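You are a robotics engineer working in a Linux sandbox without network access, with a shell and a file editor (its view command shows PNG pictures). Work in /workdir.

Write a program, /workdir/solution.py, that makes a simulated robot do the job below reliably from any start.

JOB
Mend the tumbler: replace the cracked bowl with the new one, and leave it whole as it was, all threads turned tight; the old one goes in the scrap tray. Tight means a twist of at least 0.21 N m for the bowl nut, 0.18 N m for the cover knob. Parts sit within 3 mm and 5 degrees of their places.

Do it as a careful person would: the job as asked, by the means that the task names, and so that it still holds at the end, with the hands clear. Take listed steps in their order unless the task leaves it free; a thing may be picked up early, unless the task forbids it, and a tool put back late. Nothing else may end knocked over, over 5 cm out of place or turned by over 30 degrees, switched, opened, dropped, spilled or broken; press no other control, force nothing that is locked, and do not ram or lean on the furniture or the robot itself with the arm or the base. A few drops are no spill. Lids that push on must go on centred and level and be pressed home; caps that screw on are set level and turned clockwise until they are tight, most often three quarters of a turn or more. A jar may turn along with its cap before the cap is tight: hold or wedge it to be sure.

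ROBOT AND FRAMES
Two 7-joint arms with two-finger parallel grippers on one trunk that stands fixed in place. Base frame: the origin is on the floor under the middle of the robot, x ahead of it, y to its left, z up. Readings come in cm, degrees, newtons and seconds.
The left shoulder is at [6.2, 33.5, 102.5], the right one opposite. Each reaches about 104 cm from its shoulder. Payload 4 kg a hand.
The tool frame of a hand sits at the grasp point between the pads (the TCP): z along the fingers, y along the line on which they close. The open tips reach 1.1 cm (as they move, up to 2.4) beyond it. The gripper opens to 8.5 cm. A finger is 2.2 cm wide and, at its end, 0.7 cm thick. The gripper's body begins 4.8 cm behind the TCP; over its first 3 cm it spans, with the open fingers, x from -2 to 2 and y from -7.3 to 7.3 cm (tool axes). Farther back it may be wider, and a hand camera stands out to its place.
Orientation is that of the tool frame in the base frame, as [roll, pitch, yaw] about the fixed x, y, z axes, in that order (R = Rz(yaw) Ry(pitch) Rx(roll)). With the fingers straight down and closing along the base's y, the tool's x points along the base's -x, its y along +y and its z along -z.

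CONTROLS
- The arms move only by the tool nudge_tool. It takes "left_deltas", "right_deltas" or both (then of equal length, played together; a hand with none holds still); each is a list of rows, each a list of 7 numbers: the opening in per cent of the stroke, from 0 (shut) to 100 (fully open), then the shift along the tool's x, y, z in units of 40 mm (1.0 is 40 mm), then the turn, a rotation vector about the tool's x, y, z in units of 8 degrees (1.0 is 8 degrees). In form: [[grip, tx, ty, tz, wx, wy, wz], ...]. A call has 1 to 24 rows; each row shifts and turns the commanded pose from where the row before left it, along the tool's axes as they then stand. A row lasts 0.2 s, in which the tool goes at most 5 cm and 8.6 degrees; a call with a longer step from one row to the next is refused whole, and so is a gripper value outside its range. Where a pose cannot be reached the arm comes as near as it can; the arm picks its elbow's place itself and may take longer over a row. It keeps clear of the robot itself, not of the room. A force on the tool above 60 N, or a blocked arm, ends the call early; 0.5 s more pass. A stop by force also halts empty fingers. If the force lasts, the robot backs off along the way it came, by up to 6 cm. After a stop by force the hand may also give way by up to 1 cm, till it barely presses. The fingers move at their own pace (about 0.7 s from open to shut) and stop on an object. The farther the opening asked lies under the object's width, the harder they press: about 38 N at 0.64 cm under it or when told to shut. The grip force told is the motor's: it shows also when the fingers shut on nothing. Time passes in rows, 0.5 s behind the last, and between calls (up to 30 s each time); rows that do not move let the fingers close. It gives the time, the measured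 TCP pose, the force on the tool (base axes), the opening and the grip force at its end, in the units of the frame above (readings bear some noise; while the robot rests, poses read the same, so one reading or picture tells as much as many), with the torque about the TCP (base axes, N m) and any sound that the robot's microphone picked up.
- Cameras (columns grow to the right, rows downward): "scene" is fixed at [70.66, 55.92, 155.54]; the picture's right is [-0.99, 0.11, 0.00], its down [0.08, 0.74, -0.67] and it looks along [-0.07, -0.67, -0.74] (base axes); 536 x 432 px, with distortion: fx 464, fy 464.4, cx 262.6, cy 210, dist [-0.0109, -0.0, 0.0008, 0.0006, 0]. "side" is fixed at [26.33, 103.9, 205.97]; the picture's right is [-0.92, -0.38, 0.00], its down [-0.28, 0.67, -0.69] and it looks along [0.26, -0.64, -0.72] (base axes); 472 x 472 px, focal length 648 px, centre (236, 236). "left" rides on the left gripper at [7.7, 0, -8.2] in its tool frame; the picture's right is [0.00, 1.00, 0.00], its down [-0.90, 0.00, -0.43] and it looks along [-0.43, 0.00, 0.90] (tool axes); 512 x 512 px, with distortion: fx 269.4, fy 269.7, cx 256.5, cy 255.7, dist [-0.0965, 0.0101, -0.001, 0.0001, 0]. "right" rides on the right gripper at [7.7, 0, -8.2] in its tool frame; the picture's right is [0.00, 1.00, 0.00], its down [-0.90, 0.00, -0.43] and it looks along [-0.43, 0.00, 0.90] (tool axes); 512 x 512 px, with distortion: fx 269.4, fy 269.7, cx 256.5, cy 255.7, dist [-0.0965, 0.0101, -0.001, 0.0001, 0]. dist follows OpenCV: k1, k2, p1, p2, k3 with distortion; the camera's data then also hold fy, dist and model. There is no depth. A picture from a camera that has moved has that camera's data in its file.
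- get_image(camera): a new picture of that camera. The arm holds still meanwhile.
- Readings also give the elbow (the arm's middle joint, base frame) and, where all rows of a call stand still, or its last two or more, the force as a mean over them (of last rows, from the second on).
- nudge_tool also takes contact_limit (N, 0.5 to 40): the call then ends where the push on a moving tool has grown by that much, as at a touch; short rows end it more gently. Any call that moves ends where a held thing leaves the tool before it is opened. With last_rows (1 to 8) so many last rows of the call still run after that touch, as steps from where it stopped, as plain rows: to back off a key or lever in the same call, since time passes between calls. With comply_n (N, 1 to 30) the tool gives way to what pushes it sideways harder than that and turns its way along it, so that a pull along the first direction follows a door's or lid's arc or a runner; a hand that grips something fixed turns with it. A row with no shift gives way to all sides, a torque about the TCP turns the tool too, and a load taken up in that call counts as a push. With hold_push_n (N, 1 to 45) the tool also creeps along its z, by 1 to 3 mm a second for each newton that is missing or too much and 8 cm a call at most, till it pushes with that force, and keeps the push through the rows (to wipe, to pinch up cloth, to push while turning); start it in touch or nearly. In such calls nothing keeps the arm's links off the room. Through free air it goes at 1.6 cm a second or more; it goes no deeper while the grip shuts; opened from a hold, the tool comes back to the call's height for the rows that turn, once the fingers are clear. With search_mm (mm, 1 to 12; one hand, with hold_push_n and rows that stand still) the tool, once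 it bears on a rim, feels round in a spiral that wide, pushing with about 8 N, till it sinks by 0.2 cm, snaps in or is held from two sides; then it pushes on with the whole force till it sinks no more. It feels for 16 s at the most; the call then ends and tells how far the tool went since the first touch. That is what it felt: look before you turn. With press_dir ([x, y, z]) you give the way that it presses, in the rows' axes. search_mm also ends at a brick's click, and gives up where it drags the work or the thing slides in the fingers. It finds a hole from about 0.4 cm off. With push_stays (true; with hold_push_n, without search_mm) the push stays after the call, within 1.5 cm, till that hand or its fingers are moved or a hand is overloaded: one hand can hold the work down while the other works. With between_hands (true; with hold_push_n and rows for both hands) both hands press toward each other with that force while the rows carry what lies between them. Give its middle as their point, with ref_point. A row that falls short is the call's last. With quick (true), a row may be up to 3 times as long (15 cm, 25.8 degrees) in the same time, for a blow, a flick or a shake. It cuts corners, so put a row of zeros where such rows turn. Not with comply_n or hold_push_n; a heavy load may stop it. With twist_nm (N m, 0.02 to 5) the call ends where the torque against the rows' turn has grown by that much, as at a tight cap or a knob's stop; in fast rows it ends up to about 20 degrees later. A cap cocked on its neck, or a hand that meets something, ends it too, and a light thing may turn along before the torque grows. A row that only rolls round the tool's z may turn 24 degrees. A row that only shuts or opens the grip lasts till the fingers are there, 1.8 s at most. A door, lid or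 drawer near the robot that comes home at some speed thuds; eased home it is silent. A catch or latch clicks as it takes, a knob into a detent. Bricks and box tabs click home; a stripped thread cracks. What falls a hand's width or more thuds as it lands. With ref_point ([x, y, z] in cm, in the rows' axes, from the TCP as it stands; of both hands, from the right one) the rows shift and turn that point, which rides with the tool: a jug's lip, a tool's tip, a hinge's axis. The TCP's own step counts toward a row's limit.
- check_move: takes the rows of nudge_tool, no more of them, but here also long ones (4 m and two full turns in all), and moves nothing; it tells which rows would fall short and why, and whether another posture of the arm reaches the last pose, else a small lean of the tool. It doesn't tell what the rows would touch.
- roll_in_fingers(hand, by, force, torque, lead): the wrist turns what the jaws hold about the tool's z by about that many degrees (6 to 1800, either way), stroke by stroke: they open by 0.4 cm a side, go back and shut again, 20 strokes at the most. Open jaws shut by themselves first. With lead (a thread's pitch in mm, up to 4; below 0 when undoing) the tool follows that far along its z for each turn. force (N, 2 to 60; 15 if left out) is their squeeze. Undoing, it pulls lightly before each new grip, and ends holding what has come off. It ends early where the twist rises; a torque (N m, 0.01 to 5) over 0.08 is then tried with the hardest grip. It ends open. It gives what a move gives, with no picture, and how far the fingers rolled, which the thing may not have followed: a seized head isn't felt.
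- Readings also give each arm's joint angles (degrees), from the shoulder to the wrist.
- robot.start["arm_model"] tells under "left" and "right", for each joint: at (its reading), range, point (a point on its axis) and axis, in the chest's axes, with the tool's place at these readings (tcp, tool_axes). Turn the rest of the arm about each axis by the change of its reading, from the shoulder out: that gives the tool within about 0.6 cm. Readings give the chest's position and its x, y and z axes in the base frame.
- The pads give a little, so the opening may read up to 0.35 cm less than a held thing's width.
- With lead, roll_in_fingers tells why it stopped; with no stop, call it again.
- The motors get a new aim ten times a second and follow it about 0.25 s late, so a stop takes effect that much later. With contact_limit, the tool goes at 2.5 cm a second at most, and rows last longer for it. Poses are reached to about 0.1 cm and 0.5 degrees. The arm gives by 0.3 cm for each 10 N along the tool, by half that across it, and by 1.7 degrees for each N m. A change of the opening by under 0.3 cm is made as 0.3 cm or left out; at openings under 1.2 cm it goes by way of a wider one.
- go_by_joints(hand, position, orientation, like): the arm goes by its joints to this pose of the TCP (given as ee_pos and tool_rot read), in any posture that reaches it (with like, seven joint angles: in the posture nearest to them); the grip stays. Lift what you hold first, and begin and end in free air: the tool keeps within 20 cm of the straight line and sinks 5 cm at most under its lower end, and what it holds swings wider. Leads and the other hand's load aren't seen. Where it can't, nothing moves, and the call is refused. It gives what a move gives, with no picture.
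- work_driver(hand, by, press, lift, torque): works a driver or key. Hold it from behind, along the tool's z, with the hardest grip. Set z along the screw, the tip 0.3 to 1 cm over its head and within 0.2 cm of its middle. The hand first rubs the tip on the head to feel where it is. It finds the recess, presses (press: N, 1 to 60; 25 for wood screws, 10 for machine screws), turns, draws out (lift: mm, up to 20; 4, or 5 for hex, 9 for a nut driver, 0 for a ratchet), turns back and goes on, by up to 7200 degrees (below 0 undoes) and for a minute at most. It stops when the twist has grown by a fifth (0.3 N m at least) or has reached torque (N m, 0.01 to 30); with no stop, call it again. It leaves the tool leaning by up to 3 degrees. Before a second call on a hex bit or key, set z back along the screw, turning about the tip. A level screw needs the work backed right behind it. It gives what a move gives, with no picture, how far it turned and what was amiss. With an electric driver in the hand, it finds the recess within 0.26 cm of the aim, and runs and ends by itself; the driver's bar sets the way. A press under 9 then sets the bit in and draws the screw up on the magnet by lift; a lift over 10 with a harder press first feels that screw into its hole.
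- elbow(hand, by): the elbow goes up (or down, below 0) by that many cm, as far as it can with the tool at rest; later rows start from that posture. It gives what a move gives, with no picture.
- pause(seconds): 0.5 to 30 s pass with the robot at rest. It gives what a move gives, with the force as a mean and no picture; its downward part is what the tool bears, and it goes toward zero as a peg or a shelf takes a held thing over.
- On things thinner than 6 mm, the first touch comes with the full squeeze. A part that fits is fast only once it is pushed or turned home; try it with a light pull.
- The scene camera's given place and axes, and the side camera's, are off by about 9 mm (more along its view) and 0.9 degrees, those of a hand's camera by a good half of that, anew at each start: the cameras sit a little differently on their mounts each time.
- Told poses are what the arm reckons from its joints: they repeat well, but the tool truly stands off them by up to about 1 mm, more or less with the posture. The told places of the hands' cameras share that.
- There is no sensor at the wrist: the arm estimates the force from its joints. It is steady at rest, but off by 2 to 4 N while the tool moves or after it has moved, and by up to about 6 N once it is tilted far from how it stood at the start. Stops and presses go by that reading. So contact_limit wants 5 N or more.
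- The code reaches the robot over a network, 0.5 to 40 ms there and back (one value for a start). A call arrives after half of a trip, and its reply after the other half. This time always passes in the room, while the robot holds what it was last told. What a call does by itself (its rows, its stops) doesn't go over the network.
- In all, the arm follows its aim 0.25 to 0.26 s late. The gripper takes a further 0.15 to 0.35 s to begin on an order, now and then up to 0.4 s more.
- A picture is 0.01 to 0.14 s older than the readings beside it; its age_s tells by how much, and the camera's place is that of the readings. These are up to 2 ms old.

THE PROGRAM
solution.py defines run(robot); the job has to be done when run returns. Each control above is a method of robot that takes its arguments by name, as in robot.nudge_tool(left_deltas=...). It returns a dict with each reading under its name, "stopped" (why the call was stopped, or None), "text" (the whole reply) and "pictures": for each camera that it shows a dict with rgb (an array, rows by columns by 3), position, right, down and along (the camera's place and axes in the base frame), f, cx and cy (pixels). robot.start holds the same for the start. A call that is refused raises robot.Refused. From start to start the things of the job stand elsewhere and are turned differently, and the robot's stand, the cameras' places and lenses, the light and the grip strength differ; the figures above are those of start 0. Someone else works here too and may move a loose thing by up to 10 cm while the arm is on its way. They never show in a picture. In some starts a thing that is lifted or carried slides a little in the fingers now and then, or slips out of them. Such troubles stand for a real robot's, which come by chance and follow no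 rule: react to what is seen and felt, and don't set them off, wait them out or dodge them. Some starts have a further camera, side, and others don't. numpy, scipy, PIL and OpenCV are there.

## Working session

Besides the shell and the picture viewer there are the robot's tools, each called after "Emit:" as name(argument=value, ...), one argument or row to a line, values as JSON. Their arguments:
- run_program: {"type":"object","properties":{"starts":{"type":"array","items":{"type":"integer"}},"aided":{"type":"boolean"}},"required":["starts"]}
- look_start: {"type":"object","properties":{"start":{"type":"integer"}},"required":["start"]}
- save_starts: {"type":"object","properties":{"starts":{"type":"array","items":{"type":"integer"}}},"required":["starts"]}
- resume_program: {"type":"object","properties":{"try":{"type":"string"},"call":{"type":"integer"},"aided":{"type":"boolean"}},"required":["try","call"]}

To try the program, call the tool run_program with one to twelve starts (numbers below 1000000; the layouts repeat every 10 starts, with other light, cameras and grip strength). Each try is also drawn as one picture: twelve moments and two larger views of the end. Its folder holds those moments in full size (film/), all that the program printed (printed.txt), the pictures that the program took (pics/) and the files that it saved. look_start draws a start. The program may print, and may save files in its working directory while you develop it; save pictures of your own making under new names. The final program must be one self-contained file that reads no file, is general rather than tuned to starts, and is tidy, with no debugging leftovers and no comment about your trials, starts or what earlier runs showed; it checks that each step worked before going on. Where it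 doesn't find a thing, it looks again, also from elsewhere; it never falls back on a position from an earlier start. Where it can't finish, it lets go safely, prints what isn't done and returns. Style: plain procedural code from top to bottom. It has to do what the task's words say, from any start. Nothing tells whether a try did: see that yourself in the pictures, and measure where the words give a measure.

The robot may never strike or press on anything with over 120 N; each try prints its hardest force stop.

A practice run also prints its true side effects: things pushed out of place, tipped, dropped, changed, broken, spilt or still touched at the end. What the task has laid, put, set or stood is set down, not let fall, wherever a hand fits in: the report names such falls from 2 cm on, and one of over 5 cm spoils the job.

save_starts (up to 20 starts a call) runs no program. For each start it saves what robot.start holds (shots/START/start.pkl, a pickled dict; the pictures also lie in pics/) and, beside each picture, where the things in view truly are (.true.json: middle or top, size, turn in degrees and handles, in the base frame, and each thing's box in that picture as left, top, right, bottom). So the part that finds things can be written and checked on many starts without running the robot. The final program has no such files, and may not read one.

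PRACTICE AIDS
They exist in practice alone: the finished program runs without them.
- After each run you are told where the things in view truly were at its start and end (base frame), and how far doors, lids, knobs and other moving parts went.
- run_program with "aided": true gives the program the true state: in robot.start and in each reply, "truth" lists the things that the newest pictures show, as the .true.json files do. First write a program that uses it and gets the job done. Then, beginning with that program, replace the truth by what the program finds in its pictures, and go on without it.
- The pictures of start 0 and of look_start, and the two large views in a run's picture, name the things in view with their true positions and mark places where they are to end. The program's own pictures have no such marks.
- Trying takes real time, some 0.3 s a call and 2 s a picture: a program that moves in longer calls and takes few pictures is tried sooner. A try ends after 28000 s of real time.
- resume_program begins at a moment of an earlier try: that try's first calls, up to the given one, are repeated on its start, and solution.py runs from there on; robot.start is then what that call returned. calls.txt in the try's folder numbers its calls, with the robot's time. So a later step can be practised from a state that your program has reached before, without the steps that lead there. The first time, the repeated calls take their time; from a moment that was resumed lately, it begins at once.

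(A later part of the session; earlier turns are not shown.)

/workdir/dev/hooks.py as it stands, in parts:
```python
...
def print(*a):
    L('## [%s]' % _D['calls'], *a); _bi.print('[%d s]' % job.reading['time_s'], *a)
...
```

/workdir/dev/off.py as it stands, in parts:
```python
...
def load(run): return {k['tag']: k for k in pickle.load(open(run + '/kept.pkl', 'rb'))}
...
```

View /workdir/v/a.png

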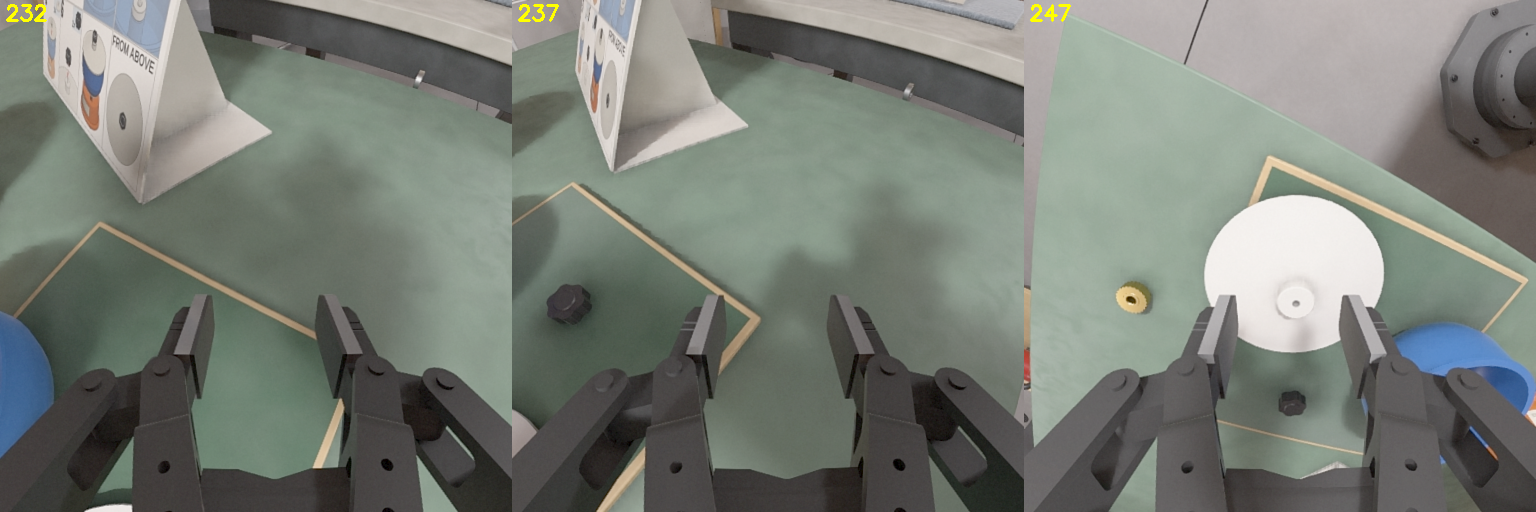

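```bash
cd /workdir && python3 - <<'E'
import cv2, numpy as np, json
A=np.zeros((3,3)); b=np.zeros(3); ims=[]
for run,n,px in (('035',232,(420,77)),('035',237,(396,92)),('034',198,(349,42))):
    f='runs/%s_start961750/pics/%03d_right'%(run,n); j=json.load(open(f+'.json'))
    K=np.array([[j['f'],0,j['cx']],[0,j['fy'],j['cy']],[0,0,1]])
    x,y=cv2.undistortPoints(np.array([[px]],float),K,np.array(j['dist']))[0,0]
    d=np.array(j['along'])+x*np.array(j['right'])+y*np.array(j['down']); d/=np.linalg.norm(d)
    P=np.eye(3)-np.outer(d,d); A+=P; b+=P@j['position']
    im=cv2.imread(f+'.png')[px[1]-25:px[1]+25,px[0]-25:px[0]+25]
    ims.append(cv2.resize((255*(im/255.)**0.7).astype(np.uint8),None,fx=7,fy=7,interpolation=cv2.INTER_CUBIC))
p=np.linalg.solve(A,b); print(p.round(1), 'from right shoulder', np.linalg.norm(p-[6.2,-33.5,102.5]).round(1))
cv2.imwrite('v/a.png',np.hstack(ims))
E
cmp solution.py dev/clean_034.py && cmp solution.py runs/034_start950640/solution.py && echo "solution.py = file of run 034"
python3 -m py_compile solution.py && echo compiles; grep -nE "open\(|truth|imwrite|pickle|import os|TODO|debug" solution.py; wc -l solution.py
for r in runs/034_*; do echo "$r: $(tr '\n' ' ' < $r/printed.txt | cut -c1-330)"; done
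```

```text
[128.7 -52.7  75.5] from right shoulder 126.9
solution.py = file of run 034
compiles
1303 solution.py
runs/034_start950640: The nut is tight: 0.36 N m. The knob is tight: 0.48 N m. The tumbler is mended and the cracked bowl is in the tray. 
runs/034_start951751: The nut is tight: 0.27 N m. The knob is tight: 0.32 N m. The tumbler is mended and the cracked bowl is in the tray. 
runs/034_start952862: The nut is tight: 0.30 N m. The knob is tight: 0.31 N m. The tumbler is mended and the cracked bowl is in the tray. 
runs/034_start953973: The nut is tight: 0.31 N m. The knob is tight: 0.33 N m. The tumbler is mended and the cracked bowl is in the tray. 
runs/034_start954084: Setback: the nut slipped out of the fingers. The nut is tight: 0.31 N m. The knob is tight: 0.40 N m. The tumbler is mended and the cracked bowl is in the tray. 
runs/034_start955195: Setback: the nut slipped out of the fingers. The nut is tight: 0.35 N m. The knob is tight: 0.48 N m. The tumbler is mended and the cracked bowl is in the tray. 
runs/034_start956206: The nut is tight: 0.29 N m. Setback: the fingers did not close on the cover. The knob is tight: 0.40 N m. The tumbler is mended and the cracked bowl is in the tray. 
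runs/034_start957317: Setback: the nut slipped out of the fingers. The nut is tight: 0.34 N m. Setback: the cover slipped out of the fingers. The knob is tight: 0.35 N m. The tumbler is mended and the cracked bowl is in the tray. 
runs/034_start958428: The nut is tight: 0.33 N m. The knob is tight: 0.46 N m. The tumbler is mended and the cracked bowl is in the tray. 
runs/034_start959539: Setback: the knob slipped out of the fingers. The nut is tight: 0.27 N m. The knob is tight: 0.40 N m. The tumbler is mended and the cracked bowl is in the tray. 
runs/034_start960646: Setback: the fingers did not close on the washer. Setback: the washer lay awkwardly and is laid down afresh. The nut is tight: 0.29 N m. The knob is tight: 0.40 N m. The tumbler is mended and the cracked bowl is in the tray. 
runs/034_start961750: Setback: the washer slipped out of the fingers. Setback: the fingers met something above the washer. Setback: the washer is nowhere to be seen. Setback: the arm fell short of its aim. Setback: the arm fell short of its aim. Setback: the washer is nowhere to be seen. Setback: the washer is nowhere to be seen. Setback: the washer 
```

View /workdir/v/a.png

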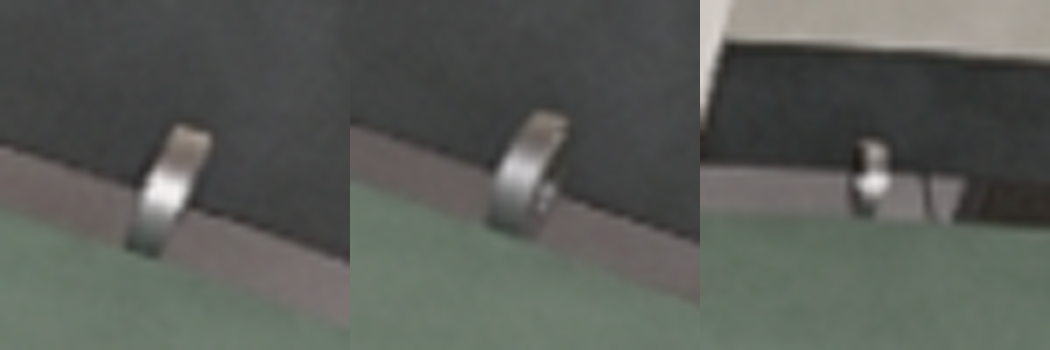

